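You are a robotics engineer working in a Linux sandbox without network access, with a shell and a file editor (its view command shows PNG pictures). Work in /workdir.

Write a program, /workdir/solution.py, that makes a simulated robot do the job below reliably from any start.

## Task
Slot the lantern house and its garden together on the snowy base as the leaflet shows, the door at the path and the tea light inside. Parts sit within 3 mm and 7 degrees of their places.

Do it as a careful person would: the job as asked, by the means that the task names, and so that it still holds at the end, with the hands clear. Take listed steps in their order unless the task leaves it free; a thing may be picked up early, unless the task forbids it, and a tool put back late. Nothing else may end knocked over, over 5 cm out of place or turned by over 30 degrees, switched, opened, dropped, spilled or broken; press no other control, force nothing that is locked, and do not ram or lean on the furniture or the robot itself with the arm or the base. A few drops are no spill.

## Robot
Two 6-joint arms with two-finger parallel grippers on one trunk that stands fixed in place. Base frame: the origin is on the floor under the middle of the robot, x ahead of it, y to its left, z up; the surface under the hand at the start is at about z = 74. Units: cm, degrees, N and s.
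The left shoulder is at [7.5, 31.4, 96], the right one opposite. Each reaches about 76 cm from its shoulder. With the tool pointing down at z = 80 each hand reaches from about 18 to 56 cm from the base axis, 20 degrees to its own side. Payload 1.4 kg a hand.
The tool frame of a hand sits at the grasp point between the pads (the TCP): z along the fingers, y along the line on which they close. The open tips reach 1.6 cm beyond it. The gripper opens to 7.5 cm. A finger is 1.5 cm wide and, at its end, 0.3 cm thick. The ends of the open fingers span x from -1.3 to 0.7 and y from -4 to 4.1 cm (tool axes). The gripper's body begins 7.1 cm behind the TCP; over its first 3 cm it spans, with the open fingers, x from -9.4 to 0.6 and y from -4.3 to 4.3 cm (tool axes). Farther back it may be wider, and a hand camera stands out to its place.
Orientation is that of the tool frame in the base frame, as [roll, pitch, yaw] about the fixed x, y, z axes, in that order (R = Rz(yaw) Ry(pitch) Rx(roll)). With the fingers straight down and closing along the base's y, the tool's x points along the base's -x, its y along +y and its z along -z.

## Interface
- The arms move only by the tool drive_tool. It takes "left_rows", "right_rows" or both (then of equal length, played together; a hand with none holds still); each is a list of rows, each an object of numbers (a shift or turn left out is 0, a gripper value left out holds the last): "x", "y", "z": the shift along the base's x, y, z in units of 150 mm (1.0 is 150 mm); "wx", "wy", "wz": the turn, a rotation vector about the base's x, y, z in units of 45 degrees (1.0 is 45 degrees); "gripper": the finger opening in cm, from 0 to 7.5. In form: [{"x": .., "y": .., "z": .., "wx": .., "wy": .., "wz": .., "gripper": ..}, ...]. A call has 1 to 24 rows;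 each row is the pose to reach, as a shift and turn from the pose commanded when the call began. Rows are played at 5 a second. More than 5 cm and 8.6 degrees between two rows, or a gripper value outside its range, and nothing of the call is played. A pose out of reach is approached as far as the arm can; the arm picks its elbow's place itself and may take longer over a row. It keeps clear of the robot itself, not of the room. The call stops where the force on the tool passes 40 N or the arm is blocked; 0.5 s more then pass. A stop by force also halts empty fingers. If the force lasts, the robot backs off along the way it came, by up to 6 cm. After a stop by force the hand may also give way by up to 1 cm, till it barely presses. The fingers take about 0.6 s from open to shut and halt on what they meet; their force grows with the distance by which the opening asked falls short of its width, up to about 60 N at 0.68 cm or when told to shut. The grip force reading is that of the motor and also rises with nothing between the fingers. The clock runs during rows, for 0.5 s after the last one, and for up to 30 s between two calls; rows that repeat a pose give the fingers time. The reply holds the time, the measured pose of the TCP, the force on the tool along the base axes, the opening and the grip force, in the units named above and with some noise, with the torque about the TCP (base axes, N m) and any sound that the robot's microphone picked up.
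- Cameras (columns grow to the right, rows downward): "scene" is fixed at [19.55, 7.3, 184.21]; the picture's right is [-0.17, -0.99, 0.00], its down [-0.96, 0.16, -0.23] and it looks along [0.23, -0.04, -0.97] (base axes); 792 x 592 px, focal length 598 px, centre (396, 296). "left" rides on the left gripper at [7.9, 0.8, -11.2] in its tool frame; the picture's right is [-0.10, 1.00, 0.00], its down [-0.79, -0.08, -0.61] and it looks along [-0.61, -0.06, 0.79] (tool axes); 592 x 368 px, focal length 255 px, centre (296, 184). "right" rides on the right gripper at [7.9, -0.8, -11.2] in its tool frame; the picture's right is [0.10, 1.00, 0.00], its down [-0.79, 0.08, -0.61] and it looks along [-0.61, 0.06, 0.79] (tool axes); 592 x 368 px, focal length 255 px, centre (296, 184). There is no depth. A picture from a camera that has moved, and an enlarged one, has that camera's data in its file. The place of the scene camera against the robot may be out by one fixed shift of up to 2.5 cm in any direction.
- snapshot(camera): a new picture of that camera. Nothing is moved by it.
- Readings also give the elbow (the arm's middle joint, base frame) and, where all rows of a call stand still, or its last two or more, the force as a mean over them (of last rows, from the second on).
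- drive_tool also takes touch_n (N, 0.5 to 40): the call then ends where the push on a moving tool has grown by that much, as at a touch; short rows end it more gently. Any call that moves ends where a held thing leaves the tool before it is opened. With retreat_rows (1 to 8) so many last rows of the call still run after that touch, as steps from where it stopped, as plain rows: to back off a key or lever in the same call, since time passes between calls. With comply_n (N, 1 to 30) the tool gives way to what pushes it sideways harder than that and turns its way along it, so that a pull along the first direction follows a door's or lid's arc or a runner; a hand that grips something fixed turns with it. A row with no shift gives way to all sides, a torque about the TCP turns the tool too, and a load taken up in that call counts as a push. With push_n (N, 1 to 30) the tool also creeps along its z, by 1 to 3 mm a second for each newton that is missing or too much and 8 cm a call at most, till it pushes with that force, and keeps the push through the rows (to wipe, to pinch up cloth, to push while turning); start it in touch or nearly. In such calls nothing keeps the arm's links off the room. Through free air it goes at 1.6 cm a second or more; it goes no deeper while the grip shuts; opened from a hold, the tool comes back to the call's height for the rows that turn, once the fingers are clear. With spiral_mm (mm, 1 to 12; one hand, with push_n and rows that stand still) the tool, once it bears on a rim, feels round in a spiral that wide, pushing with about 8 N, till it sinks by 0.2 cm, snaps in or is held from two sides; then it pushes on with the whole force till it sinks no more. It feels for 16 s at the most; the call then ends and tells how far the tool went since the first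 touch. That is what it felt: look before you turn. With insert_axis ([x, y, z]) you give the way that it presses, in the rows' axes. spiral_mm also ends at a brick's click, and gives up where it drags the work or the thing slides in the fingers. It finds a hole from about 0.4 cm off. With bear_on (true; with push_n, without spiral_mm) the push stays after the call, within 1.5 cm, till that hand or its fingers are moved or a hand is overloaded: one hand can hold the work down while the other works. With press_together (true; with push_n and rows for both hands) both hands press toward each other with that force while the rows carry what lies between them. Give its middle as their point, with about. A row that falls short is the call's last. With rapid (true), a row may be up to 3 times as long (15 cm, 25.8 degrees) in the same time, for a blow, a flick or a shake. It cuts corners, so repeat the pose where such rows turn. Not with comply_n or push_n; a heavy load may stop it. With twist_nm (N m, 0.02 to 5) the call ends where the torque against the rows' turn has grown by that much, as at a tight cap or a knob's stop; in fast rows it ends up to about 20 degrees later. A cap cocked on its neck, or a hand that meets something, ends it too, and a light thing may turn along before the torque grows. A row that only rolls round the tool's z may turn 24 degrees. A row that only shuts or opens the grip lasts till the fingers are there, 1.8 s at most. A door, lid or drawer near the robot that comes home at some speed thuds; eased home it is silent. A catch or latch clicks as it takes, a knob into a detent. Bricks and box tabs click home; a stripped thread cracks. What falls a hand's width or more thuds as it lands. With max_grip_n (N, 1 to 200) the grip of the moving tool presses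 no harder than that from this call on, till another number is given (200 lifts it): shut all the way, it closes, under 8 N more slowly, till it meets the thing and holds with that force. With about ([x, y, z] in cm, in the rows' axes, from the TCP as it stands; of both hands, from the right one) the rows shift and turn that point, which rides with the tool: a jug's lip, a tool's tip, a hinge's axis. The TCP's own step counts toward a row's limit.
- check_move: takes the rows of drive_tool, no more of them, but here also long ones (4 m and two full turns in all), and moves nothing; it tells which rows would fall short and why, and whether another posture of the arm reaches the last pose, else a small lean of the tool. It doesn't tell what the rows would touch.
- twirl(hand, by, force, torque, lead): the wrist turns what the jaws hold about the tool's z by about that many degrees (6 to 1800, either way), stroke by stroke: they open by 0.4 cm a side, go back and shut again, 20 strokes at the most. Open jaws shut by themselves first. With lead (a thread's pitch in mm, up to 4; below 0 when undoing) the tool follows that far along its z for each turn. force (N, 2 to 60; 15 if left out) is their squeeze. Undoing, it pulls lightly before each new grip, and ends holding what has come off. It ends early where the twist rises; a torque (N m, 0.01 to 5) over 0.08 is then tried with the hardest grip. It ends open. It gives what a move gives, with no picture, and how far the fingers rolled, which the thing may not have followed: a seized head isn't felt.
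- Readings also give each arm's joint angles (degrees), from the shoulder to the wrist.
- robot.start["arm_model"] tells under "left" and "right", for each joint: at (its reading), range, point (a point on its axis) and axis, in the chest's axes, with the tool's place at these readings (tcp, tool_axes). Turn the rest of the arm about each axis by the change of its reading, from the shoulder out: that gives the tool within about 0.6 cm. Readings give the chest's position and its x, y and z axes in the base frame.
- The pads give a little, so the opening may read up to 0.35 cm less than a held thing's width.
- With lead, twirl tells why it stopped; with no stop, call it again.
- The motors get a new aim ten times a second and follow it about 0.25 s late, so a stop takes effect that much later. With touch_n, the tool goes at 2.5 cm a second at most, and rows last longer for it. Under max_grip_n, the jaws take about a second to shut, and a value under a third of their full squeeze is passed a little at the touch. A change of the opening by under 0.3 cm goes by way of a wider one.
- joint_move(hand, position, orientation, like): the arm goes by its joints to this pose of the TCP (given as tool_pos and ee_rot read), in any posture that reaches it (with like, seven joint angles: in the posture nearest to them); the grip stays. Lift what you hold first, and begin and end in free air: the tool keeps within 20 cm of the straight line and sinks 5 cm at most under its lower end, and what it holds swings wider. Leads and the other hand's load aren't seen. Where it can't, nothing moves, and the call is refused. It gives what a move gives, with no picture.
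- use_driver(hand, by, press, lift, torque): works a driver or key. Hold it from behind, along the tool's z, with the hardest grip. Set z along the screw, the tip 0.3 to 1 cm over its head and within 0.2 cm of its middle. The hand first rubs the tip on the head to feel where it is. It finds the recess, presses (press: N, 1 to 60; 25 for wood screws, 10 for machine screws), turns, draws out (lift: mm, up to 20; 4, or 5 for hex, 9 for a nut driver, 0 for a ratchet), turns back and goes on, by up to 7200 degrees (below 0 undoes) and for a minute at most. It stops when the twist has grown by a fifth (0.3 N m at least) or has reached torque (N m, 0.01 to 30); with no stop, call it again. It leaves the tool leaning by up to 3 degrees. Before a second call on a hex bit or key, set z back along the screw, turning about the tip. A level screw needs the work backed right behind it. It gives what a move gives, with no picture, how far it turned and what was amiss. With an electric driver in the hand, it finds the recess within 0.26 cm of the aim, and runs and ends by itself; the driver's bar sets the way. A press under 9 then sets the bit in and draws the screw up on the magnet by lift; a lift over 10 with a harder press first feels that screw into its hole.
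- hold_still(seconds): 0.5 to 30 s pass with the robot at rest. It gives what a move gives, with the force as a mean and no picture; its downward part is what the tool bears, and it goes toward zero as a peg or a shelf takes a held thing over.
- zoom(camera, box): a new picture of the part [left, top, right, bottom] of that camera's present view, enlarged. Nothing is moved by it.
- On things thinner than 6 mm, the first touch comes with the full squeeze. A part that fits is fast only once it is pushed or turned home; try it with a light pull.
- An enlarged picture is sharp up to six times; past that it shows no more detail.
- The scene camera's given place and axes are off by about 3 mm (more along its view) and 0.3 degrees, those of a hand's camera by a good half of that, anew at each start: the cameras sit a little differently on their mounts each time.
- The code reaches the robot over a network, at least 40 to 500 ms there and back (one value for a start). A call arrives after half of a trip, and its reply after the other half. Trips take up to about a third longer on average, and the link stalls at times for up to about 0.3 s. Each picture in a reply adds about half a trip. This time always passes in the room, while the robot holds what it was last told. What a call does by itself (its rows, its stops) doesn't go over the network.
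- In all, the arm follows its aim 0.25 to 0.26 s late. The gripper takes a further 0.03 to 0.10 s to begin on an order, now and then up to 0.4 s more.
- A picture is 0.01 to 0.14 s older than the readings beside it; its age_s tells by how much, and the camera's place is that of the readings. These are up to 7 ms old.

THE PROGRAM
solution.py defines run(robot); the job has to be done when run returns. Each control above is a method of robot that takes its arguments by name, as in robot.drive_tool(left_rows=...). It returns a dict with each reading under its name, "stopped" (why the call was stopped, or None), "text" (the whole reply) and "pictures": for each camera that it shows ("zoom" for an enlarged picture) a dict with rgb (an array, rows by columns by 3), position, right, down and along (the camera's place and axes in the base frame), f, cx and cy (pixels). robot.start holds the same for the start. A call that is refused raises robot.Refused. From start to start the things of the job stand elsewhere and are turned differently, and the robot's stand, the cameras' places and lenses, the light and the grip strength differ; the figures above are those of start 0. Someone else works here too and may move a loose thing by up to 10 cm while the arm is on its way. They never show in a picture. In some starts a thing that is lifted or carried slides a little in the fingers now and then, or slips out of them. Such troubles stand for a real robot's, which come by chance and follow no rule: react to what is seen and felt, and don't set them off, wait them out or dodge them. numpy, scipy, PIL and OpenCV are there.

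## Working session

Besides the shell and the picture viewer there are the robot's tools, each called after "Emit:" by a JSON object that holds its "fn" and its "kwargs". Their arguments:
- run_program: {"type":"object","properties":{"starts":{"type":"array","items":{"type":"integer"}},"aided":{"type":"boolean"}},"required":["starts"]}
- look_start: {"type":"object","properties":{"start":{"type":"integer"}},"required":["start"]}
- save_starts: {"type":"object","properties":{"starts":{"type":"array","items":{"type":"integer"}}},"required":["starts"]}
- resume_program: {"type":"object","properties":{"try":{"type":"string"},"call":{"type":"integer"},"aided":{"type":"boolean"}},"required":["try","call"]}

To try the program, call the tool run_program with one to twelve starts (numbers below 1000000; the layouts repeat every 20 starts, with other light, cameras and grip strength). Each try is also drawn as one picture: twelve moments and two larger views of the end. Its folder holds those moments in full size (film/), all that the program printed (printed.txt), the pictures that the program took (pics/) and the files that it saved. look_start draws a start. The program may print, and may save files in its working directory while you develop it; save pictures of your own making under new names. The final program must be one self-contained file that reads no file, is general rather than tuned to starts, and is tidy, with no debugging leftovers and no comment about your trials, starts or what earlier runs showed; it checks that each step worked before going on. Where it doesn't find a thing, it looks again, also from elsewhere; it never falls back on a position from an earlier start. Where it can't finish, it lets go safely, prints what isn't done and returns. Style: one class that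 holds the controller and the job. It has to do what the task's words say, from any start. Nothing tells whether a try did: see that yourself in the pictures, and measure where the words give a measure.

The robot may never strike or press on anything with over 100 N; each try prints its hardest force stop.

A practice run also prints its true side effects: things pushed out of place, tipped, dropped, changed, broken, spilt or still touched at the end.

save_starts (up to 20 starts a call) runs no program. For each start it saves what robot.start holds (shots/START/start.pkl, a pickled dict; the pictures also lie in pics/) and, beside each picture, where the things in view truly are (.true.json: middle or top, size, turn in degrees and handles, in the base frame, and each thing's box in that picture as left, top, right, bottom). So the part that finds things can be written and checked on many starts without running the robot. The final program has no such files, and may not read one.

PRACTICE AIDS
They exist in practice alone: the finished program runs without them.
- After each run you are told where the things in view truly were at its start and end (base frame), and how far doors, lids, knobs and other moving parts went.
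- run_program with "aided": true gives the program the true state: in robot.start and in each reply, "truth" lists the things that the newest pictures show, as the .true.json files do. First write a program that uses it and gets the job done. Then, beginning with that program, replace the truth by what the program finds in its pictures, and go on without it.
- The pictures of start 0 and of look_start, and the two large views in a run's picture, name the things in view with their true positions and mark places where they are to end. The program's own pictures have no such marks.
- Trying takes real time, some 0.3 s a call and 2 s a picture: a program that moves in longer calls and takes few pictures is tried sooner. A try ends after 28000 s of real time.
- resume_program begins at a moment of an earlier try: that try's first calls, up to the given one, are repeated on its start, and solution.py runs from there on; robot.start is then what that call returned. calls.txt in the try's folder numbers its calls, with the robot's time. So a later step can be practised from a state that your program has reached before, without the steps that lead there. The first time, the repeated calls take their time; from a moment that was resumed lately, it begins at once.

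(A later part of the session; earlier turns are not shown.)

```bash
cd /workdir; cat src/e_control.py
```

```text
# ------------------------------------------------------------------------------- the controller

# What is unknown of each arm: its joints' zeros, their passing play, and the pose of its shoulder.
JOINT_ZEROS, JOINT_PLAY = [1.5, 1.0, 1.5, 3.5, 2.0, 2.0], [0.12, 0.12, 0.18, 0.25, 0.25, 0.15]
SHOULDER_POSE, STAND_POSE, JITTER = [1.2, 0.4, 0.6, 0.4, 0.9, 0.1], [20, 20, 10], np.repeat([0.03, 0.08], 3)
# Hand poses in the robot's frame, for the left side: x, y, z, heading, tilt.
PARK, AGAINST_WALL = (23, 47, 100, 0, 5), (30, 47, 102, 0, 30)
OUTLOOKS = [(26, 22, 100, -25, 0), (42, 20, 100, -10, 10), (30, 20, 99, -70, 0), (36, 12, 98, 45, 10)]
WATCH_POSTS = np.array([(x, y, 98) for x in (22, 30, 38, 46) for y in (2, 14, 26, 38, 50)])
LEAFLET_PLACE = shift(22.5, 0, TABLE_Z)
MEETING_PLACE = (26, -8, 89), (40, 8, 97)
GRIP_FORCE, FULL_FORCE, TOUCH = 35, 200, 7
LET_GO, WIDE, LIFT, BERTH = 1.1, 2.2, 2.0, 2.8
NO_WAY, PATIENCE = 1e3, 18
FUMBLES = [(0, 0), (0, 0), (0, 0.12), (0, -0.12), (0.12, 0), (-0.12, 0)]


def cheapest(costs, count):
    """The indices of up to so many of the least costs that are possible at all."""
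    return np.argsort(costs)[:min((costs < NO_WAY).sum(), count)]


def cheaper(way, other):
    return other if other.cost < way.cost else way


def lowest(bodies):
    """The height of the lowest point of the bodies, each a shape with a series of poses."""
    return np.min([apply(poses, model.corners)[..., 2].min(1) for model, poses in bodies], 0)


class Builder:
    """Holds the robot, what is known of the things around it, and the job."""

    def __init__(self, robot):
        self.robot, self.reply = robot, robot.start
        self.errors = np.r_[-ARM_REACH, np.zeros(38)]
        self.doubt = np.diag(np.square(STAND_POSE + 2 * (JOINT_ZEROS + JOINT_PLAY + SHOULDER_POSE)))
        self.board, self.trunk = thing('board', board_shape()), thing('trunk', trunk_shape())
        self.leaflet = thing('leaflet', leaflet_shape(), LEAFLET_PLACE)
        self.parts = {item.name: item for item in make_parts()}
        self.base, self.base_placed, self.glances = self.parts['base'], False, []
        self.arms = [self.make_arm(hand, 3 + 18 * i) for i, hand in enumerate(SIDE)]
        self.frames = {**self.parts, 'board': self.board}
        self.update_arms()

    def make_arm(self, hand, first):
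        tool = thing(hand + ' hand', hand_shape())
        mount = inv(self.reading(hand)) @ camera_pose(self.reply['pictures'][hand])
        return Record(hand=hand, first=first, tool=tool, mount=mount, camera=thing('camera', None, mount, tool),
                      fingers=[thing('finger', finger_shape(side), parent=tool) for side in (1, -1)],
                      command=self.reading(hand), read=self.reading(hand), skew=np.eye(4), gap=0.0, parked=False,
                      load=None, width=0.0, origin=None, close_ups=[])

    # ---- where the hands truly are

    def reading(self, hand):
        pose = shift(*self.reply[hand + '_tool_pos'])
        pose[:3, :3] = Rotation.from_euler('xyz', self.reply[hand + '_ee_rot'], degrees=True).as_matrix()
        return pose

    @staticmethod
    def arm_errors(arm, errors):
        """The true place of the arm's foot, and what is to be added to its joint readings."""
        own = errors[..., arm.first:arm.first + 18]
        shoulder = shift(SHOULDER_X, SIDE[arm.hand] * SHOULDER_Y, SHOULDER_Z)
        stand = planar(errors[..., 0], errors[..., 1], -BOARD_OVER_FLOOR, errors[..., 2])
        return stand @ shoulder @ from_vector(own[..., 12:]) @ inv(shoulder), own[..., :6] + own[..., 6:12]

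    def true_pose(self, arm, joints, errors=None):
        foot, offsets = self.arm_errors(arm, self.errors if errors is None else errors)
        return foot @ forward(arm.hand, joints + offsets)

    def joints_for(self, arm, poses, least_elbow=LEAST_ELBOW):
        foot, offsets = self.arm_errors(arm, self.errors)
        return inverse(arm.hand, inv(foot) @ poses, least_elbow + offsets[2]) - offsets

    def within_limits(self, arm, poses, least_elbow=LEAST_ELBOW):
        return self.joints_for(arm, poses, least_elbow).clip(JOINT_LOW + 1, JOINT_HIGH - 1)

    def aim(self, arm):
        return self.true_pose(arm, inverse(arm.hand, arm.command))

    def update_arms(self):
        self.trunk.pose = planar(*self.errors[:2], -BOARD_OVER_FLOOR, self.errors[2])
        for arm in self.arms:
            arm.gap = self.reply[arm.hand + '_finger_gap']
            arm.tool.pose = self.true_pose(arm, inverse(arm.hand, arm.read))
            for finger, side in zip(arm.fingers, (1, -1)):
                finger.pose = shift(y=side * arm.gap / 2)

    def sensitivity(self, arm):
        """The predicted pose of the hand and its derivative by the errors."""
        steps = np.vstack([np.zeros(39), np.eye(39) * 0.01])
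        poses = self.true_pose(arm, inverse(arm.hand, arm.read), self.errors + steps)
        return poses[0], to_vector(inv(poses[0]) @ poses[1:]).T / 0.01

    def hand_doubt(self, arm):
        slope = self.sensitivity(arm)[1]
        return slope @ self.doubt @ slope.T + np.diag(JITTER ** 2)

    def learn(self, arm, covariance):
        """Corrects the arm's errors by the pose in which the hand has just been seen (a Kalman step)."""
        before = self.errors
        for _ in range(4):
            (predicted, slope), expected = self.sensitivity(arm), self.hand_doubt(arm)
            miss = to_vector(inv(predicted) @ arm.tool.pose) + slope @ (self.errors - before)
            gain = self.doubt @ slope.T @ np.linalg.inv(expected)
            self.errors = before + gain @ miss
        self.doubt = self.doubt - gain @ (expected - covariance) @ gain.T

    def forget_play(self, arm, distance):
        play, keep = np.arange(arm.first + 6, arm.first + 12), np.ones(39)
        keep[play] = np.exp(-0.1 - distance / 12)
        self.errors, self.doubt = self.errors * keep, self.doubt * np.outer(keep, keep)
        self.doubt[play, play] += (1 - keep[play] ** 2) * np.square(JOINT_PLAY)

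    # ---- moving

    def call(self, arm, rows, **options):
        self.reply = self.robot.drive_tool(**{arm.hand + '_rows': rows}, **options)
        for each in self.arms:
            each.read = self.reading(each.hand) @ each.skew
        self.update_arms()
        return self.reply['stopped']

    def command_after(self, arm, goal, stopped):
        """The pose from which the next call's rows will count."""
        reached = self.reading(arm.hand)
        if "row's line" in stopped:
            line = between(arm.command, goal, np.linspace(0, 1, 400))
            return line[apart(line, reached)[0].argmin()]
        return reached if stopped or 'out of reach' in self.reply['text'] else goal

    def play(self, arm, joints, **options):
        """Drives through these joint angles, at least one row each. Returns why it stopped, if it did."""
        commands = forward(arm.hand, rows_through(arm.hand, np.vstack([inverse(arm.hand, arm.command), joints]))[1:])
        self.forget_play(arm, apart(arm.command, commands[-1])[0])
        arm.parked, arm.close_ups = False, []
        for chunk in np.array_split(commands, (len(commands) + 23) // 24):
            steps = np.c_[(chunk - arm.command)[:, :3, 3] / 15, to_vector(chunk @ inv(arm.command))[:, 3:] / 45]
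            stopped = self.call(arm, [dict(zip(('x', 'y', 'z', 'wx', 'wy', 'wz'), row)) for row in steps.tolist()], **options)
            arm.command = self.command_after(arm, chunk[-1], stopped or '')
            if arm.load and (arm.gap < 0.08 or 'left the tool' in (stopped or '')):
                item, arm.load = arm.load, None
                lose(item)
                raise InterruptedError(f'the {item.name} slipped out of the fingers')
            if stopped:
                return stopped
        return None

    def move(self, arm, goal, step=1.0, **options):
        """Goes straight to a true pose, by that many cm a row."""
        start = self.aim(arm)
        return self.play(arm, self.within_limits(arm, between(start, goal, row_shares(start, goal, step, 3 * step))), **options)

    def swing(self, arm, joints):
        """Goes in the joints to these angles; it starts and ends gently, as the links would swing on."""
        even = rows_through(arm.hand, [inverse(arm.hand, arm.command), joints])
        rows = np.arange(len(even) + 2)
        way = np.cumsum(np.minimum(np.minimum(rows + 1, rows[::-1] + 0.5), 3))
        stopped = self.play(arm, interp1d(np.linspace(0, 1, len(even)), even, axis=0)(way / way[-1]))
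        if stopped and apart(arm.read, forward(arm.hand, joints))[0] > 2.5:
            raise InterruptedError(f'the {arm.hand} arm was stopped on its way')

    def set_fingers(self, arm, opening, force=GRIP_FORCE):
        return self.call(arm, [{'gripper': float(min(opening, 7.5))}], max_grip_n=force)

    def other(self, arm):
        return self.arms[arm is self.arms[0]]

    def holder(self, item):
        return next((arm for arm in self.arms if arm.load is item), None)

    def found(self):
        return [item for item in self.parts.values() if present(item)]

    def landmarks(self):
        return self.found() + [self.board]

    def things(self):
        hands = [piece for arm in self.arms for piece in [arm.tool] + arm.fingers]
        return hands + self.landmarks() + [self.leaflet, self.trunk]

    def obstacles(self, arm):
        return [item for item in self.things() if not rides_on(item, arm.tool)]

    @staticmethod
    def room(bodies, others):
        """The least gap between the bodies and the others or the table."""
        gaps = [clearance(model, poses, other.shape, world(other)) for model, poses in bodies for other in others]
        return np.min(gaps + [lowest(bodies) - TABLE_Z], 0)

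    @staticmethod
    def hand_bodies(arm, poses, gap):
        return [(arm.tool.shape, poses)] + [(finger.shape, poses @ shift(y=side * gap / 2))
                                            for finger, side in zip(arm.fingers, (1, -1))]

    def moving_bodies(self, arm, poses):
        load = [(arm.load.shape, poses @ arm.load.pose)] if arm.load else []
        return self.hand_bodies(arm, poses, arm.gap) + load

    def travel(self, arm, goal, alone=True):
        """Takes the hand over everything in the way to a true pose, or as near to it as the arm reaches."""
        if alone:
            self.park(self.other(arm))
        joints = np.array([inverse(arm.hand, arm.command), self.within_limits(arm, goal)])
        ends = self.true_pose(arm, joints)
        heights, elbows = lowest(self.moving_bodies(arm, ends)), np.minimum(joints[:, 2], EASY_ELBOW)
        near = norm(ends[0, :2, 3] - ends[1, :2, 3]) < 7 and apart(*ends)[1] < 20
        best = (-np.inf, None)
        for ahead, level in product((0, 9), (0, 10.5, 14.5, 18, 22)[0 if near else 1:]):
            over = self.within_limits(arm, raised(ends, np.maximum(level - heights, 0)), elbows)
            bypass = self.within_limits(arm, shift(ahead) @ self.true_pose(arm, over.mean(0)), EASY_ELBOW)
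            corners = np.array([joints[0], over[0], bypass if ahead else over[0], over[1], joints[1]])
            poses = self.true_pose(arm, np.vstack([np.linspace(a, b, count) for a, b, count
                                                   in zip(corners, corners[1:], (8, 20 if ahead else 1, 30, 8))]))
            gaps = self.room(self.moving_bodies(arm, poses), self.obstacles(arm))
            need = np.min([gap + 0.15 * apart(end, poses)[0] for gap, end in zip(gaps[[0, -1]], ends)], 0)
            if (gaps - np.minimum(need, 1.8)).min() > -1.5:
                best = max(best, ((gaps - np.minimum(need, BERTH)).min(), corners), key=lambda trial: trial[0])
            if best[0] > -0.3:
                break
        if best[1] is None:
            raise InterruptedError(f'the {arm.hand} hand has no free way')
        for before, corner in zip(best[1], best[1][1:]):
            if abs(corner - before).max() > 0.3:
                self.swing(arm, corner)

    @staticmethod
    def own_side(arm, place):
        """Joint angles for a place of the left hand, or for its mirror image."""
        x, y, z, heading, tilt = place
        return inverse(arm.hand, hand_pose(x, SIDE[arm.hand] * y, z, SIDE[arm.hand] * heading, tilt))

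    def park(self, arm):
        if not arm.parked:
            self.travel(arm, self.true_pose(arm, self.own_side(arm, PARK)), alone=False)
            arm.parked = True

    # ---- looking

    def close_up(self, arm, view, points):
        box = zoom_box(view, points)
        return make_view(self.robot.zoom(camera=arm.hand, box=box)['pictures']['zoom'], arm.camera)

    def picture(self, arm):
        picture = self.robot.snapshot(camera=arm.hand)['pictures'][arm.hand]
        arm.read = camera_pose(picture) @ inv(arm.mount)
        arm.skew = inv(self.reading(arm.hand)) @ arm.read
        self.update_arms()
        return make_view(picture, arm.camera)

    def fit_camera(self, arm):
        """Finds how the camera sits on the hand, from the outline of the fingers."""
        self.set_fingers(arm, 7.5)
        wide = self.picture(arm)
        views = [wide, self.close_up(arm, wide, apply(arm.tool.pose, [(0, -5, 1.6), (0, 5, 1.6)]))]
        things, free = [arm.tool] + arm.fingers, freedom(arm.camera, [0.25] * 3 + [0.2] * 3)
        search(wide, things, arm.fingers, free, 1000)
        refine(views, things, arm.fingers, [free], (8, 4, 3))

    def loose_things(self):
        return [item for item in self.found() if not item.parent and not in_rack(item)]

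    def freedom_of(self, item, factor=1):
        """The ways in which the fingers, a slot or the ground leave the item free."""
        holder = self.holder(item)
        if holder:
            by_edges = item.flat and holder.width > PLY
            spread = [0.1, 0.1, 0.1, 1.5, 1.5, 1.5] if by_edges else [0.1, 0, 0.1, 0.15, 1.5, 0.15]
            return freedom(item, factor * np.array(spread), holder.tool.pose @ shift(z=1.2))
        if item is self.base:
            return upright_freedom(item, 0.2 * factor, 0, 0, 0.7 * factor)
        if item.flat and item.parent or in_rack(item):
            return freedom(item, factor * np.array([0.06, 0, 0.12 if item.parent else 0, 1.0, 0.8, 0.5]))
        return upright_freedom(item, 0.2 * factor, 0 if item.parent else 0.1 * factor, 1.5 * factor, 2.0 * factor)

    def agreement(self, arm):
        """The share of the edges that agreed in the last fit, and their amount."""
        agreed, amount = np.sum([(item.share * item.amount, item.amount)
                                 for item in self.landmarks() if item is not arm.load], 0)
        return max(agreed / amount, self.board.share - 0.08) if agreed > 25 else 0, amount

    def register(self, arm, view, loose):
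        """Fits the hand and the loose things to a wide view. Returns the hand's freedom, or None if nothing fits.
        Where there is nothing to see, an arm that is well known goes by its readings."""
        things, wanted, doubt = self.things(), self.landmarks(), self.hand_doubt(arm)
        hand, vagueness = freedom(arm.tool, doubt), np.sqrt(np.trace(doubt[3:, 3:]))
        freedoms = [hand] + [self.freedom_of(item) for item in loose]
        if vagueness > 3:
            fit_board(view, hand)
        start, fits = poses_of(freedoms), []
        for attempt in range(6 if vagueness > 3 else 4):
            if attempt or vagueness > 0.8:
                spread = np.linalg.inv(np.linalg.inv(doubt * 4 ** attempt) + np.diag(np.repeat([1.5, 2.5], 3) ** -2))
                search(view, things, wanted, freedom(arm.tool, spread), 3000)
            hand.covariance = refine([view], things, wanted, freedoms, (8, 4))[:6, :6]
            share, amount = self.agreement(arm)
            if share > 0.72 or amount < 40 and vagueness < 1.5 and not attempt:
                return hand
            fits.append((share - 0.04 * min(attempt, 2), poses_of(freedoms)))
            restore(start)
        share, poses = max(fits, key=lambda fit: fit[0])
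        if share < (0.6 if vagueness > 1.5 else 0.5):
            self.update_arms()
            return None
        restore(poses)
        hand.covariance = refine([view], things, wanted, freedoms, (4,))[:6, :6]
        return hand

    def look(self, arm, loose, points=None):
        """Takes a picture, and a close-up of the points, and fits the hand's pose and the loose things' to them.
        What the other hand holds is fitted to that hand's last close-up as well.
        Returns the wide view, or None if it shows too little that is known."""
        view, other = self.picture(arm), self.other(arm)
        hand = self.register(arm, view, [item for item in loose if points is None or not item.parent])
        if hand is None:
            return None
        if points is not None:
            things, wanted = self.things(), self.landmarks()
            arm.close_ups, view.enlarged = [self.close_up(arm, view, points)], np.array(zoom_box(view, points))
            views = [each for each in other.close_ups if among(other.load, loose) and not edge_on(each, other.load)]
            views += [view] + arm.close_ups
            hand.covariance = refine(views, things, wanted, [hand] + [self.freedom_of(item) for item in loose])[:6, :6]
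            for item in loose:
                if item.share < 0.65 and item.amount > 20:
                    self.look_harder(views, item)
            view.enlarged = None
        self.learn(arm, hand.covariance)
        return view

    def look_harder(self, views, item):
        """Tries whether the item fits better a little way off."""
        best = (evidence(item) + 0.15 * item.amount, item.pose, item.share, item.amount)
        start = item.pose
        for factor in (3, 7):
            item.pose = start
            search(views[-1], self.things(), [item], self.freedom_of(item, factor), 1000)
            refine(views, self.things(), [item], [self.freedom_of(item, 2)])
            if item.share > (MISFITS if self.holder(item) else FITS):
                best = max(best, (evidence(item), item.pose, item.share, item.amount), key=lambda fit: fit[0])
        _, item.pose, item.share, item.amount = best

    def check(self, arm, loose, points):
        """A close look that must find the first of the loose things, and the seated ones still in their places."""
        if self.look(arm, loose, points) is None:
            raise InterruptedError(f'the {arm.hand} camera did not find its bearings')
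        if loose and missing(loose[0]) and not self.holder(loose[0]):
            lose(loose[0])
            raise InterruptedError(f'the {loose[0].name} is not where it was')
        for item in loose:
            if self.seated(item) and not self.review(item, 0.7 if item.flat else None):
                lose(item)
                raise InterruptedError(f'the {item.name} seems to have left its place')

    def vantage(self, arm, item, pose):
        """The hand pose from which the camera best sees the face of the item at this pose."""
        points, busy = apply(pose, item.shape.skin[::4]), self.other(arm)
        spots = apply(self.trunk.pose, WATCH_POSTS * (1, SIDE[arm.hand], 1))
        wrist = apply(inv(self.trunk.pose) @ busy.tool.pose, [(0, 0, 0), (-4, 0, -20), (8, 0, -12)])
        aside = SIDE[arm.hand] * (apply(inv(self.trunk.pose), spots)[:, None, 1] - wrist[:, 1])
        spots = spots[aside.min(1) > min(16, aside.min(1).max() - 1)]
        ways = points.mean(0) - spots
        headings = np.degrees(np.arctan2(ways[:, 1], ways[:, 0]))[:, None] + np.repeat([-30, -15, 0, 15, 30], 5)
        posts = hand_pose(*spots.T[..., None], headings, np.tile([0, 10, 20, 32, 45], 5))
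        seen = apply(inv(posts @ arm.camera.pose), points.mean(0)[None])[..., 0, :]
        off_centre = norm((seen[..., :2] / seen[..., 2:] - (0, -0.38)) / (0.8, 0.25), axis=-1)
        costs = self.reach_cost(arm, posts, 0) / 20 + off_centre ** 4 / 20
        screens, best = [each for each in self.obstacles(arm) if each is not item], []
        for post, cost in zip(posts[np.arange(len(posts)), costs.argmin(1)], costs.min(1)):
            view = Record(camera=thing('camera', pose=post @ arm.camera.pose), f=1.0, centre=np.zeros(2), screens=[])
            way = points.mean(0) - view.camera.pose[:3, 3]
            free = cast(view, screens, project(view, points))[0] > apply(inv(view.camera.pose), points)[:, 2] - 0.3
            facing = min(abs(way @ pose[:3, 1]) / norm(way), 0.6) if item.flat or item.twin == 180 else 0.6
            best.append((free.mean() * facing - norm(way) / 300 - cost, post))
        return max(best, key=lambda trial: trial[0])[1]

    def watch(self, arm, item, pose):
        """Brings this hand to where it sees the item at this pose."""
        self.travel(arm, self.vantage(arm, item, pose), alone=False)
        self.clear_view(arm)

    def clear_view(self, arm):
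        if not arm.load and arm.gap < 7:
            self.set_fingers(arm, 7.5)

    def on_table(self, points):
        before_leaflet = apply(inv(self.leaflet.pose), points)
        return inside(points, TABLE) & ((before_leaflet[:, 0] < 0.5) | (abs(before_leaflet[:, 1]) > 21))

    def over_base(self, points):
        return (abs(apply(inv(world(self.base)), points)[..., :2]) < self.base.shape.high[:2]).all(-1) & self.base.known

    def floor(self, points):
        """How low a thing can be at these places, in a slot as well."""
        return np.where(self.over_base(points), BASE_HEIGHT - 0.8, ground(points))

    def on_sight_line(self, view, item, spot, rest):
        """The item in a rest and in all its turns, on the base or the ground, where the camera sees it at the spot."""
        pixel, lain = project(view, spot[None]), resting(item.shape, rest)
        height = apply(lain, [item.shape.centre])[0, 2]
        floor = BASE_HEIGHT if self.over_base(on_level(view, pixel, BASE_HEIGHT + height))[0] else ground(spot)
        return list(planar(*on_level(view, pixel, floor + height)[0, :2], floor, np.array(item.turns)) @ lain)

    def find_again(self, arm, view, item):
        """Tries whether a lost thing is in its seat, in its rack or where it was."""
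        last = item.pose
        seats = [(each.seats[0], self.frames[each.on]) for each in STEPS if each.name == item.name]
        for item.pose, item.parent in seats + [(item.rack, None)] * item.flat + [(last, None)]:
            item.known = True
            if present(item) and inside(project(view, [middle(item)])[0], np.outer((0, 1), view.size), 15):
                if self.look(arm, [item], corners_of(item)) and item.share > FOUND and item.amount > 45:
                    return
        item.pose, item.parent, item.known = last, None, False

    def detect(self, arm, item):
        """Searches the newest glance for a thing whose place is not known: first as it would rest on level ground,
        and then, with the help of the glances before, as it may lean anywhere."""
        view, others, last = self.glances[-1], self.landmarks(), item.pose
        spots, areas = sightings(view, others, item)
        nearness = 1 / (1 + item.seen * (norm(spots - middle(item), axis=1) / 12) ** 2)
        spots = spots[np.argsort(-areas * nearness)]
        for spot in spots[self.on_table(spots)][:3]:
            views = [view]
            if item is not self.base:
                views.append(frozen(self.close_up(arm, view, spot + 0.8 * max(item.shape.size) * AROUND), view.screens))
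            clues = [colour_clue(each, others, item.shape, spot) for each in self.glances[-3:-1] + views[-1:]]
            poses = [pose for rest in item.rests for pose in self.on_sight_line(view, item, spot, rest)]
            sureness = recognise(views, clues[-1:], others, item, poses, 0.2, item.rock)
            if sureness < 0.9 and item is not self.base and (item.seen or len(self.glances) > 4):
                poses = likely_poses(clues, item, spot, self.floor) + [item.pose]
                sureness = max(sureness, recognise(self.glances[-3:-1] + views, clues, others, item, poses, 0.3, 5))
            if sureness > 0.77 - 0.01 * len(self.glances) and not any(doubles(item, other) for other in self.found()):
                item.known = item.seen = True
                return
        item.pose = last

    def level_base(self):
        self.base.pose = planar(*self.base.pose[:2, 3], BASE_HEIGHT, yaw_of(self.base.pose))

    def seated(self, item):
        return item is not self.base and item.parent is self.frames[STEP_OF[item.name].on]

    def review(self, item, tolerance=None):
        """Judges whether the part was last seen in its place; if so, it rides on what carries it from now on."""
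        step = STEP_OF[item.name]
        on, centre = self.frames[step.on], [item.shape.centre]
        pose = inv(world(on)) @ world(item)
        offset = norm(apply(step.seats, centre)[:, 0] - apply(pose, centre), axis=1)
        angle = apart(step.seats, pose)[1] if len(item.turns) > 1 else tilt_of(pose)
        fits = np.maximum(offset, angle / DEGREES_PER_CM).min() < (tolerance or step.leeway)
        item.pose, item.parent = (pose, on) if fits else (world(item), None)
        return fits

    def take_stock(self, arm, view):
        """Gives up things that are no longer where they were, and searches the view for those that aren't known."""
        for item in self.parts.values():
            walled_in = item.name == 'tea light' and item.parent
            if present(item) and item.share < MISFITS and item.amount > 12 and not (walled_in or self.holder(item)):
                if self.look(arm, [item], corners_of(item)) and (missing(item) or self.seated(item) and not self.review(item)):
                    lose(item)
        for item in self.parts.values():
            if not item.known:
                if item.seen:
                    self.find_again(arm, view, item)
                if not item.known:
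                    self.detect(arm, item)
                if item.known and item is self.base:
                    self.base_placed = False
                elif item.known and self.base.known:
                    self.review(item)
            if item.known and unsure(item) and item.amount > 12:
                compare_twin(self.close_up(arm, view, corners_of(item)), self.things(), item)
            self.level_base()

    def find_leaflet(self, view):
        search(view, self.things(), [self.leaflet], freedom(self.leaflet, [1.5, 4, 0, 0, 0, 7]), 2000)
        refine([view], self.things(), [self.leaflet], [freedom(self.leaflet, [1, 1, 0, 0, 0, 2])])
        if evidence(self.leaflet) < 8 or abs(self.leaflet.pose[0, 3] - LEAFLET_PLACE[0, 3]) > 5:
            self.leaflet.pose = LEAFLET_PLACE

    def outlooks(self):
        """Arms with poses to look from: toward where things were lost, and then over the whole table."""
        for item in self.parts.values():
            side = np.sign((inv(self.trunk.pose) @ world(item))[1, 3])
            for arm in sorted(self.arms, key=lambda each: -side * SIDE[each.hand]):
                if item.seen and not item.known:
                    self.park(self.other(arm))
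                    fallen = lying(item, middle(item), RANDOM.uniform(0, 360), RANDOM.choice(item.rests))
                    stood = item.flat and tilt_of(item.pose) < 20 and item.pose[2, 3] < BASE_HEIGHT + 2
                    yield arm, self.vantage(arm, item, item.pose if stood else fallen)
        for place in OUTLOOKS:
            for arm in self.arms:
                aside = RANDOM.uniform(-1, 1, 5) * (3, 5, 1, 12, 4) * self.base_placed
                yield arm, self.true_pose(arm, self.own_side(arm, place + aside))

    def survey(self, least=2):
        """Looks over the table from at least so many places, and on till every part has been found."""
        self.glances = []
        for count, (arm, pose) in enumerate(self.outlooks(), 1):
            self.travel(arm, pose)
            self.clear_view(arm)
            view = self.look(arm, self.loose_things())
            if view is None:
                self.doubt[:3, :3] += np.diag([2.0, 2.0, 3.0]) ** 2
                continue
            if self.leaflet.pose is LEAFLET_PLACE:
                self.find_leaflet(view)
            self.glances.append(frozen(view, [each for each in self.things() if not among(each, self.landmarks())]))
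            self.take_stock(arm, view)
            if count >= least and all(item.known and not unsure(item) for item in self.parts.values()):
                return

    def get_ready(self):
        """Spreads the arms, and finds how the cameras sit."""
        for arm in self.arms:
            self.swing(arm, np.r_[self.own_side(arm, PARK)[0], inverse(arm.hand, arm.command)[1:]])
        for arm in self.arms:
            self.swing(arm, self.own_side(arm, AGAINST_WALL))
            self.fit_camera(arm)
```

```bash
cd /workdir; cat src/f_handling.py src/g_run.py
```

```text
    # ---- planning

    def reach_cost(self, arm, poses, rise):
        """What it costs to reach these poses and to rise from them, by the joints' limits and the hand's tilt."""
        joints = self.joints_for(arm, np.stack([poses, raised(poses, rise)]))
        margin, stretch = joint_margin(joints).min(0), np.maximum(44 - joints[..., 2].min(0), 0) / 2
        tilt = ((180 - tilt_of(poses)) / 42) ** 2 * np.where(poses[..., 2, 0] > 0, 2, 1)
        return np.where(margin > 3, 10 / np.maximum(margin, 3) + stretch + tilt, NO_WAY)

    def reach_costs(self, poses, rise):
        return np.array([self.reach_cost(arm, poses, rise) for arm in self.arms])

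    def surroundings(self, item):
        return [other for other in self.landmarks() + [self.leaflet, self.trunk] if other is not item]

    def room_cost(self, poses, opening, others):
        """What it costs to have an open hand at these poses, by how near it comes to the others."""
        body, *fingers = self.hand_bodies(self.arms[0], poses, opening)
        wide, gap = self.room([body], others), self.room(fingers, others)
        cost = 6 * np.maximum(1.3 - wide, 0) ** 2 + 2 * np.maximum(1 - gap, 0) ** 2
        return np.where(np.minimum(wide, gap) > 0.1, cost, NO_WAY)

    def with_room(self, item, costs, poses, openings, enough=40):
        """Adds the cost of the room to each arm's costs, from the cheapest on till enough are possible."""
        least, room = costs.min(0).ravel(), np.full(costs[0].size, NO_WAY)
        poses, openings = poses.reshape(-1, 4, 4), np.broadcast_to(openings, costs[0].shape).ravel()
        rank = least.reshape(-1, costs.shape[-1]).argsort(0).argsort(0).ravel()
        order = np.argsort(least + 2 * rank)[:min((least < NO_WAY).sum(), 800)]
        for first in range(0, len(order), 80):
            some = order[first:first + 80]
            room[some] = self.room_cost(poses[some], openings[some], self.surroundings(item))
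            if (room < NO_WAY).sum() >= enough:
                break
        return costs + room.reshape(costs[0].shape)

    def holds_at(self, item, grasps, pose):
        """The grasps, with what each costs each arm where the item lies at this pose."""
        picks = raised(pose @ grasps.pose, 0.25 * grasps.low)
        return grasps, self.with_room(item, grasps.cost + self.reach_costs(picks, 3), picks, grasps.opening, 200)

    def holds_now(self, item, grasps):
        holder = self.holder(item)
        if holder is None:
            return self.holds_at(item, grasps, world(item))
        return (np.rec.array([(inv(item.pose), holder.width, holder.width + LET_GO, 0, False)], GRASP),
                np.array([[0.0 if arm is holder else NO_WAY] for arm in self.arms]))

    def seat_costs(self, step, grasps, costs, enough=40):
        """The step's goals, and the cost of reaching them for each arm, goal and grasp."""
        goals = world(self.frames[step.on]) @ step.seats
        puts = goals[:, None] @ grasps.pose
        costs = costs[..., None, :] + self.reach_costs(puts, step.entry + 1.5)
        return goals, self.with_room(self.parts[step.name], costs, puts, grasps.width + LET_GO, enough)

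    def onward_costs(self, step, grasps):
        """What the step costs each arm once it holds the part with each of the grasps."""
        return self.seat_costs(step, grasps, grasps.cost, 200)[1].min(1)

    def plan(self, step, holds):
        """The cheapest way to do the step with one of these holds; it costs NO_WAY or more if there is none."""
        goals, costs = self.seat_costs(step, *holds)
        hand, goal, grasp = np.unravel_index(costs.argmin(), costs.shape)
        return Record(cost=costs.min(), step=step, arm=self.arms[hand], grasp=holds[0][grasp], goal=goals[goal])

    def free_spots(self, item, keep_clear=NO_POINTS):
        """Level places on the board or the table with room round them, the handiest first."""
        spots = np.mgrid[-27:16:3, -45:40:3, :1].reshape(3, -1).T.astype(float)
        radius = norm(np.sort(item.shape.size)[1:]) / 2
        taken = np.vstack([apply(world(other), other.shape.skin) for other in self.found() if other is not item]
                          + [RACK_POINTS, keep_clear])
        room = KDTree(taken[:, :2]).query(spots[:, :2])[0] - radius
        level = abs((abs(spots[:, :2]) - BOARD_HALF).max(1)) > radius
        ahead = apply(inv(self.trunk.pose), spots)
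        good = (room > 1.5) & level & ~self.over_base(spots) & (ahead[:, 0] > 21 + radius)
        good &= inside(spots, SAFE_GROUND, radius) & self.on_table(spots)
        order = np.argsort(norm(ahead[:, :2] - (34, 0), axis=1) / 6 - np.minimum(room, 5))
        return spots[order[good[order]], :2]

    def cheapest_at(self, poses, grasps, costs):
        """For each pose of an item, the least cost of reaching it with one of the grasps that the costs allow."""
        totals = [np.full(len(poses), NO_WAY)]
        for arm, own in zip(self.arms, costs):
            for grasp in cheapest(own, 60):
                hands = poses @ grasps.pose[grasp]
                sunk = lowest(self.hand_bodies(arm, hands, grasps.opening[grasp])) < ground(poses[:, :3, 3])
                totals.append(own[grasp] + self.reach_cost(arm, hands, 3) + NO_WAY * sunk)
        return np.min(totals, 0)

    def plan_halt(self, item, holds, onward=None, keep_clear=NO_POINTS):
        """A way to set the item down in its rack or at a free spot, from which the onward step can be done."""
        if item.flat:
            return self.plan(step(item.name, item.rack, ALONG, 0.8, on='board'), holds)
        leans = not item.parent and apart(world(item), settled(item))[1] > 12
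        poses = np.array([lying(item, spot, yaw, rest) for spot in self.free_spots(item, keep_clear)[:60:2]
                          for rest in item.rests + [item.pose] * int(leans) for yaw in range(0, 360, 30)]).reshape(-1, 4, 4)
        costs, best = self.cheapest_at(poses, *holds), Record(cost=NO_WAY)
        if onward:
            costs += self.cheapest_at(poses, item.grasps, self.onward_costs(onward, item.grasps))
        for count, index in enumerate(cheapest(costs, 300)):
            if costs[index] + count / 20 >= best.cost:
                break
            way = self.plan(step(item.name, poses[index], [0], 0.2, on='board'), holds)
            if onward and way.cost < best.cost:
                way.cost += self.plan(onward, self.holds_at(item, item.grasps, way.goal)).cost
            best = cheaper(best, way)
        return best

    def plan_halts(self, item, holds):
        """A way to stand the item upright at a free spot, or to a halt from which that can be done."""
        places = [lying(item, spot, 0, item.rests[0]) for spot in self.free_spots(item)[:40:4]]
        if not places:
            return Record(cost=NO_WAY)
        stand = step(item.name, np.array(places), ALL_ROUND[::2], 0.2, on='board')
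        way = self.plan(stand, holds) if tilt_of(world(item)) > 45 else Record(cost=NO_WAY)
        return way if way.cost < NO_WAY else self.plan_halt(item, holds, stand)

    def meeting_cost(self, arm, poses):
        """What it costs to have the hand here and to back off; the camera should have the board in view."""
        costs = np.maximum(self.reach_cost(arm, poses, 0), self.reach_cost(arm, poses @ shift(z=-6), 0))
        return costs + 6 * np.maximum((poses @ arm.camera.pose)[..., 2, 2] + 0.7, 0)

    def meeting_poses(self, item):
        """Many poses of the item in the free air between the hands."""
        places = apply(self.trunk.pose, RANDOM.uniform(*MEETING_PLACE, (2500, 3)))
        turns = Rotation.from_quat(RANDOM.normal(size=(len(places), 4))).as_rotvec(degrees=True)
        poses = from_vector(np.c_[places, turns]) @ shift(*-item.shape.centre)
        return poses[self.room([(item.shape, poses)], self.surroundings(item)) > 2.5]

    def return_costs(self, arm, item, gives, onward):
        """What it would cost the arm to pass the item on from each of the gives to a usual grasp with these onward costs."""
        poses = self.meeting_poses(item)
        taking = onward + self.meeting_cost(self.other(arm), poses[:, None] @ item.grasps.pose)
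        some = np.argsort(taking.min(1))[:300]
        return np.array([(taking[some] + self.meeting_cost(arm, poses[some] @ give.pose)[:, None]
                          + self.passing_cost(give, item.grasps)).min() for give in gives])

    def plan_handover(self, item, holds, takes, onward):
        """A way to pass the item to the other hand, for which each of the takes has these onward costs."""
        poses, best = self.meeting_poses(item), Record(cost=NO_WAY)
        others, backs = self.surroundings(item), shift(z=np.array([0, -2.5, -6]))
        for giver, giving, taking in zip(self.arms, holds[1], onward[::-1]):
            some = cheapest(taking, 60)
            if not len(some) or giving.min() >= NO_WAY:
                continue
            taking, some = taking[some] + self.meeting_cost(self.other(giver), poses[:, None] @ takes.pose[some]), takes[some]
            for index in cheapest(giving, 12):
                give = holds[0][index]
                costs = taking + giving[index] + self.meeting_cost(giver, poses @ give.pose)[:, None]
                costs += self.passing_cost(give, some)
                for pose, take in zip(*np.unravel_index(cheapest(costs.ravel(), 20), costs.shape)):
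                    hands = poses[pose] @ np.concatenate([give.pose @ backs, some.pose[take] @ backs])
                    if costs[pose, take] < best.cost and self.room(self.hand_bodies(giver, hands, 7.5), others).min() > 1.5:
                        best = Record(cost=costs[pose, take], step=None, arm=giver, grasp=give, goal=poses[pose], take=some[take])
        return best

    def passing_cost(self, give, takes):
        """What it costs to bring one hand to each of the takes while the other holds on, and to take that one away."""
        aloft, arm, gaps = shift(z=100), self.arms[0], []
        for out, back in ((0, 0), (0, 2.5), (0, 6), (2.5, 0)):
            giver = [thing('hand', *body) for body in self.hand_bodies(arm, aloft @ give.pose @ shift(z=-out), give.width + 0.5)]
            gaps.append(self.room(self.hand_bodies(arm, aloft @ takes.pose @ shift(z=-back), takes.width + WIDE), giver))
        gap = np.min(gaps, 0)
        return np.where(gap > 0.3, 3 * np.maximum(1.5 - gap, 0) ** 2, NO_WAY)

    def plan_route(self, goal):
        """The way to do a step, or else the first leg of a way round, by halts or by the other hand."""
        item = self.parts[goal.name]
        for grasps in (item.grasps, item.all_grasps):
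            holds = self.holds_now(item, grasps)
            way = self.plan(goal, holds)
            if way.cost > (20 if item.flat else 8) and not in_rack(item):
                way = cheaper(way, self.plan_halt(item, holds, goal))
            if not item.flat and way.cost >= NO_WAY:
                way = self.plan_halts(item, holds)
            if way.cost < NO_WAY:
                return way
        onward = self.onward_costs(goal, item.grasps)
        way = self.plan_handover(item, holds, item.grasps, onward)
        if way.cost >= NO_WAY:
            spare = item.all_grasps[~item.all_grasps.low]
            back = [self.return_costs(arm, item, spare, costs) for arm, costs in zip(self.arms, onward[::-1])]
            costs = spare.cost + np.minimum(back, 30) + RANDOM.uniform(0, 4, (2, len(spare)))
            way = self.plan_handover(item, holds, spare, costs)
        return way

    def rehearse(self, pose):
        """The cost of the whole building with the base at this pose, and the things that it would shut in."""
        before, total, shut_in = [(item, item.pose, item.parent) for item in self.parts.values()], 0, []
        self.base.pose = pose
        for each in STEPS:
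            item = self.parts[each.name]
            holds = self.holds_now(item, item.grasps)
            cost = self.plan(each, holds).cost
            if cost > 8 and not item.flat:
                shut_in += [item] * bool(holds[1].min() >= NO_WAY)
                cost = min(cost, self.onward_costs(each, item.grasps).min() + 4)
            total += min(cost, 30)
            item.pose, item.parent = each.seats[0], self.frames[each.on]
        for item, pose, parent in before:
            item.pose, item.parent = pose, parent
        return total, shut_in

    def base_costs(self, poses):
        """How hard the building is to reach with the base at each of these poses."""
        total = np.zeros(len(poses))
        for each in STEPS[1:]:
            item, costs = self.parts[each.name], []
            seats = (poses if each.on == 'base' else poses @ ROOF_SEAT)[:, None] @ each.seats
            for arm in self.arms:
                picks = item.grasps.cost + (self.reach_cost(arm, item.pose @ item.grasps.pose, 3) if item.flat else 0)
                some = np.argsort(picks)[:10]
                puts = self.reach_cost(arm, seats[:, :, None] @ item.grasps.pose[some], each.entry + 1.5)
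                costs.append((puts + picks[some]).min((1, 2)))
            total += np.minimum(np.min(costs, 0), 30)
        return total

    def sweeps(self, path, points):
        """Whether the base comes too near to the points along this path."""
        gaps = (abs(apply(inv(path), points)[..., :2]) - self.base.shape.high[:2]).max(2).min(1)
        return gaps.min() < min(1.0, gaps[0] - 0.05) or gaps[-1] < 1.0

    def plan_asides(self, items, path):
        """Ways to move the items clear of the base along this path."""
        swept = np.vstack([apply(path, self.base.shape.skin * grow).reshape(-1, 3) for grow in (1, (1.25, 1.35, 1))])
        return [self.plan_halt(item, self.holds_now(item, item.all_grasps), keep_clear=swept) for item in items]

    def plan_base(self):
        """Where the base is best built on, how to carry it there, and how to move things out of the way first."""
        grid = np.mgrid[-8:5:2, -6:5:2, 0:360:15].reshape(3, -1)
        goals = planar(grid[0], grid[1], BASE_HEIGHT, grid[2])
        slots = apply(goals, [(x, y, 0) for x, y, _ in SLOTS.values()])
        ahead = apply(inv(self.trunk.pose) @ goals, self.base.shape.corners)[..., 0].min(1)
        goals = goals[(abs(slots[..., 0]).max(1) < BOARD_HALF[0] - 1) & (ahead > 22)]
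        distance, angle = apart(self.base.pose, goals)
        efforts, (limit, shut_in), trials = 2 + distance / 15 + angle / 120, self.rehearse(self.base.pose), 0
        best, grasps = Record(arm=None, path=self.base.pose[None], asides=[], shut_in=shut_in), self.base.grasps
        fixed = np.vstack([RACK_POINTS] + [corners_of(item) for item in self.found() if in_rack(item)])
        for guess, effort, goal in sorted(zip(self.base_costs(goals) + efforts, efforts, goals), key=lambda trial: trial[0]):
            if guess >= limit or trials >= (8 if limit < 40 else 20):
                break
            path = between(self.base.pose, goal, np.linspace(0, 1, 13))
            if self.sweeps(path, fixed):
                continue
            blocking = [item for item in self.loose_things() if item is not self.base and self.sweeps(path, corners_of(item))]
            reach = (grasps.cost + self.reach_costs(path[:, None] @ grasps.pose, 3).max(1)) / 2 + 3 * len(blocking) + effort
            if guess + reach.min() - effort >= limit:
                continue
            (cost, shut_in), trials = self.rehearse(goal), trials + 1
            for hand, index in zip(*np.unravel_index(cheapest(reach.ravel(), 20), reach.shape)):
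                hands, others = path @ grasps.pose[index], self.surroundings(self.base)
                if cost + reach[hand, index] < limit and self.room_cost(hands, grasps.opening[index], others).max() < NO_WAY:
                    asides = self.plan_asides(blocking, path)
                    if all(aside.cost < NO_WAY for aside in asides):
                        limit = cost + reach[hand, index]
                        best = Record(arm=self.arms[hand], grasp=grasps[index], path=path, asides=asides, shut_in=shut_in)
                    break
        best.asides += [aside for aside in self.plan_asides(best.shut_in, best.path) if aside.cost < NO_WAY]
        return best

    # ---- handling

    def settle(self, arm, goal):
        """Makes up for the hand's miss of a pose. It arrives from above, so the joints rub as in the descent to come."""
        start = self.aim(arm)
        aim = tidy(goal @ inv(arm.tool.pose) @ start)
        way = [between(start, raised(aim, 0.7), row_shares(start, raised(aim, 0.7), 1.0, 3)), raised(aim, [0.7, 0.35, 0])]
        self.play(arm, self.within_limits(arm, np.concatenate(way)))

    def feel_to(self, arm, goal, step=0.4):
        """Shifts the hand to the goal's place unless it touches something; each leg makes up for the drift so far.
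        Returns the distance left."""
        start, end, stops = arm.tool.pose[:3, 3], goal[:3, 3], 0
        for place in [*np.linspace(start, end, int(norm(end - start) / 2) + 2)[1:], end, end]:
            before = arm.tool.pose[:3, 3]
            stopped = self.move(arm, shift(*(place - before)) @ self.aim(arm), step, touch_n=TOUCH)
            left, moved = norm(arm.tool.pose[:3, 3] - [end, before], axis=1)
            stops += bool(stopped)
            if left < 0.15 or stopped and (moved < 0.15 or stops == 3):
                break
        return left

    def touch_down(self, arm, depth):
        self.move(arm, raised(self.aim(arm), -depth), 0.2, touch_n=TOUCH)

    def rise(self, arm, height):
        self.move(arm, raised(self.aim(arm), height), 0.6)

    def grip(self, arm, item, grasp):
        """Brings the open fingers round the item, which may be in the other hand, and closes them on it."""
        giver, pick = self.holder(item), world(item) @ grasp.pose
        up = np.array([0, 0, 1]) - pick[2, 1] * pick[:3, 1]
        back = -pick[:3, 2] if giver or norm(up) < 0.7 else up / norm(up)
        height = ((corners_of(item) - apply(pick, [(0, 0, FINGERTIP)])) @ back).max() + 0.8
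        opening, firmness = grasp.width + WIDE if giver else grasp.opening, FULL_FORCE if item is self.base else GRIP_FORCE

        def over(distance):
            return shift(*back * distance) @ world(item) @ grasp.pose

        shun(item, grasp)  # till it has worked
        self.travel(arm, over(height + 5), alone=not giver)
        self.set_fingers(arm, opening)
        self.check(arm, [item], corners_of(item))
        self.travel(arm, over(height + 1), alone=not giver)
        self.move(arm, over(height))
        for _ in range(4):
            self.check(arm, [item], corners_of(item) if item is not self.base else apply(over(0), 3 * AROUND))
            miss = to_vector(inv(over(height)) @ arm.tool.pose)
            if abs(miss[1]) < 0.07 and norm(miss[:3]) < 0.2 and norm(miss[3:]) < 1.2:
                break
            self.settle(arm, over(height))
        if self.feel_to(arm, over(0)) < np.clip(0.4 * height - 0.3, 0.35, 0.7):
            if grasp.low:
                self.touch_down(arm, 0.5)
            self.look(arm, [item], apply(over(0), 3 * AROUND))
            self.set_fingers(arm, 0, firmness)
            if max(grasp.width - 0.45, 0.1) < arm.gap < grasp.width + 0.2:
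                pads = shift(z=1.2)
                slide = to_vector(inv(arm.tool.pose @ pads) @ over(0) @ pads) * [1, 0, 1, 0, 1, 0]
                item.pose, item.parent = tidy(pads @ from_vector(slide) @ inv(pads) @ inv(grasp.pose)), arm.tool
                arm.load, arm.width, arm.origin = item, grasp.width, giver.origin if giver else arm.tool.pose
                shun(item, grasp, -3)
                return
            self.set_fingers(arm, opening)
        self.move(arm, over(height))
        item.lead = 0.0
        raise InterruptedError(f'the fingers missed the {item.name}')

    def take(self, arm, item, grasp):
        lift = STEP_OF[item.name].entry + 1 if self.over_base(middle(item)[None])[0] else LIFT
        self.grip(arm, item, grasp)
        if self.feel_to(arm, raised(arm.tool.pose, lift), 0.3) > 0.6:
            self.let_go(arm, None)
            shun(item, grasp)
            raise InterruptedError(f'the {item.name} did not come free')

    def let_go(self, arm, parent):
        item, arm.load = arm.load, None
        item.parent, item.pose = parent, tidy(inv(world(parent)) @ world(item) if parent else world(item))
        self.set_fingers(arm, arm.width + LET_GO)
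        self.rise(arm, max(corners_of(item)[:, 2].max() + 1.2 - apply(arm.tool.pose, [(0, 0, FINGERTIP)])[0, 2], 1.0))

    def hand_over(self, way):
        giver, taker, item = way.arm, self.other(way.arm), way.arm.load
        self.travel(giver, way.goal @ inv(item.pose))
        self.check(giver, [item], corners_of(item))
        self.grip(taker, item, way.take)
        giver.load = None
        self.set_fingers(giver, giver.width + LET_GO)
        self.move(giver, self.aim(giver) @ shift(z=-6), 0.6)
        self.park(giver)

    def stand_off(self, arm, pose):
        """The sideways shift that gives the hand and its load a wide berth on their way down to this pose."""
        shifts = shift(*np.r_[[(0, 0)], ellipse(0, 0, 2, 2, 8)].T)
        poses = (shifts[:, None] @ raised(pose, np.arange(0, 12, 1.5))).reshape(-1, 4, 4)
        room = self.room(self.moving_bodies(arm, poses), self.surroundings(arm.load)).reshape(len(shifts), -1).min(1)
        costs = self.reach_cost(arm, shifts @ pose, 0) / 20 + 0.2 * norm(shifts[:, :3, 3], axis=1) - np.minimum(room, BERTH)
        return shifts[costs.argmin()]

    def put(self, way):
        """Lines the held part up over its seat, lowers it home and lets it go.
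        A part that binds deep in a long slot is let go there, so that it can slide home."""
        arm, item, step, on = way.arm, way.arm.load, way.step, self.frames[way.step.on]
        seat, height, watcher = inv(world(on)) @ way.goal, step.entry + 0.45, self.other(arm)
        names = () if on is self.board else dict.fromkeys((step.on, 'base', *step.supports))
        supports = [self.parts[name] for name in names]

        def over(level, offset=(0, 0)):
            return raised(world(on) @ seat @ shift(*offset), level) @ inv(item.pose)

        def scene():
            return np.vstack([corners_of(item), apply(world(on) @ seat, item.shape.corners)])

        aside = self.stand_off(arm, over(height + 1.5))
        self.travel(arm, aside @ over(height + 6))
        self.check(arm, supports + [item], scene())
        self.travel(arm, aside @ over(height + 1.5))
        self.watch(watcher, item, raised(world(on) @ seat, height / 2))
        for offset in FUMBLES:
            self.move(arm, over(height + 0.5))
            for _ in range(5):
                self.check(arm, supports, scene())
                self.look(watcher, [item], scene())
                miss = to_vector(inv(over(height, offset) @ item.pose) @ world(item))
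                if norm(miss[:2]) < 0.06 and abs(miss[2]) < 0.2 and norm(miss[3:]) < 1.0:
                    break
                self.settle(arm, over(height, offset))
            if self.feel_to(arm, over(0.25, offset)) < 0.2:
                self.feel_to(arm, over(-step.press, offset), 0.12)
            short = arm.tool.pose[2, 3] - over(0)[2, 3]
            if short < max(np.clip(step.entry - 0.25, 0.3, 0.75), step.entry / 2 - 0.8):
                item.pose = inv(arm.tool.pose) @ raised(world(on) @ seat, max(short, 0))
                self.let_go(arm, None if on is self.board else on)
                item.pose = seat
                if on is self.board and not in_rack(item):
                    item.pose = settled(item)
                self.look(arm, supports + [item], corners_of(item))
                self.look(watcher, [item], corners_of(item))
                return
            self.rise(arm, over(height)[2, 3] - arm.tool.pose[2, 3])
        raise InterruptedError(f'the {item.name} did not go in')

    def deliver(self, item, way):
        if not way.arm.load:
            self.take(way.arm, item, way.grasp)
        if way.step:
            self.put(way)
        else:
            self.hand_over(way)

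    def carry_base(self, way):
        """Carries the base by its ring, well clear of the board, which it would else drag along."""
        arm = way.arm
        self.grip(arm, self.base, way.grasp)
        start, goal = world(self.base), way.path[-1]
        hands = between(start, goal, row_shares(start, goal, 0.8, 3)) @ inv(self.base.pose)
        self.rise(arm, LIFT + 0.7)
        self.play(arm, self.within_limits(arm, raised(hands, LIFT + 0.7)))
        self.settle(arm, raised(hands[-1], LIFT / 2))
        self.touch_down(arm, LIFT)
        self.let_go(arm, None)
        self.level_base()
        self.rise(arm, 5)
        self.check(arm, [self.base], corners_of(self.base))

    def put_back(self, arm):
        """Lowers what the hand holds where it was taken, till it rests."""
        self.travel(arm, raised(arm.origin, 3))
        self.touch_down(arm, lowest(self.moving_bodies(arm, arm.tool.pose[None]))[0] - TABLE_Z)
        self.let_go(arm, None)

    # ---- the job

    def undone(self):
        return [each for each in STEPS if not self.seated(self.parts[each.name])]

    def place_base(self):
        """Moves one thing out of the base's way, or the base to where both hands can work on it, if that is needed."""
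        way = self.plan_base()
        if way.asides:
            self.deliver(self.parts[way.asides[0].step.name], way.asides[0])
        elif way.arm:
            self.carry_base(way)
        else:
            self.base_placed = True

    def judge(self, item):
        """Reviews a part that has just been let go, with what carries it and what rides on it."""
        item.placings += 1
        for each in STEPS:
            other = self.parts[each.name]
            if other is item or other.parent is item or each.name == STEP_OF[item.name].on:
                self.review(other, min(each.snug + 0.04 * max(other.placings - 1, 0), each.leeway))
                if missing(other):
                    lose(other)

    def inspect(self):
        """Looks with both hands whether the roof, which only rests on the house, has stayed in its place."""
        roof = self.parts['roof']
        for arm in self.arms:
            self.park(self.other(arm))
            self.watch(arm, roof, world(roof))
            self.check(arm, [self.base, roof, self.parts['chimney']], corners_of(roof))

    def advance(self):
        """One leg of the work: with what a hand holds, or else with the base, or else with the next part."""
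        held, undone = [STEP_OF[arm.load.name] for arm in self.arms if arm.load], self.undone()
        step, placing = (held + undone)[0], not (self.base_placed or held) and len(undone) == len(STEPS)
        item = self.parts[step.name]
        for needed in self.parts.values() if placing else (self.base, self.frames[step.on], item):
            if not needed.known:
                raise InterruptedError(f'the {needed.name} was not found')
        if placing:
            self.place_base()
            return
        way = self.plan_route(step) if step is undone[0] else self.plan_halt(item, self.holds_now(item, item.grasps))
        if way.cost >= NO_WAY:
            if not self.holder(item):
                lose(item)
            raise InterruptedError(f'no hand can bring the {item.name} to its place')
        self.deliver(item, way)
        if way.step is step:
            self.judge(item)

    def build(self):
        """Does the steps in their order. After any trouble, and at the end, it looks round before it goes on."""
        self.get_ready()
        tries, outlooks = Counter(), 4
        while outlooks or self.undone():
            tries[len(self.undone())] += 1
            if max(tries.values()) > PATIENCE:
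                raise InterruptedError('there was no headway')
            try:
                if outlooks:
                    self.survey(outlooks)
                    if not self.undone():
                        self.inspect()
                    outlooks = 0
                else:
                    self.advance()
                    outlooks = 0 if self.undone() else 4
            except InterruptedError as trouble:
                print(f'{trouble}; looking round')
                outlooks = max(outlooks, 2)

    def finish(self):
        """Sets down what a hand still holds, and takes both hands clear."""
        for arm in sorted(self.arms, key=lambda each: not each.load):
            try:
                if arm.load:
                    self.put_back(arm)
                self.park(arm)
            except (InterruptedError, self.robot.Refused) as trouble:
                print(trouble)


def run(robot):
    builder = Builder(robot)
    try:
        builder.build()
    except (InterruptedError, robot.Refused) as trouble:
        print(f'Stopping: {trouble}')
    builder.finish()
    undone = [each.name for each in builder.undone()]
    print('Not in place: ' + ', '.join(undone) if undone else 'The lantern house and its garden are built.')
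```

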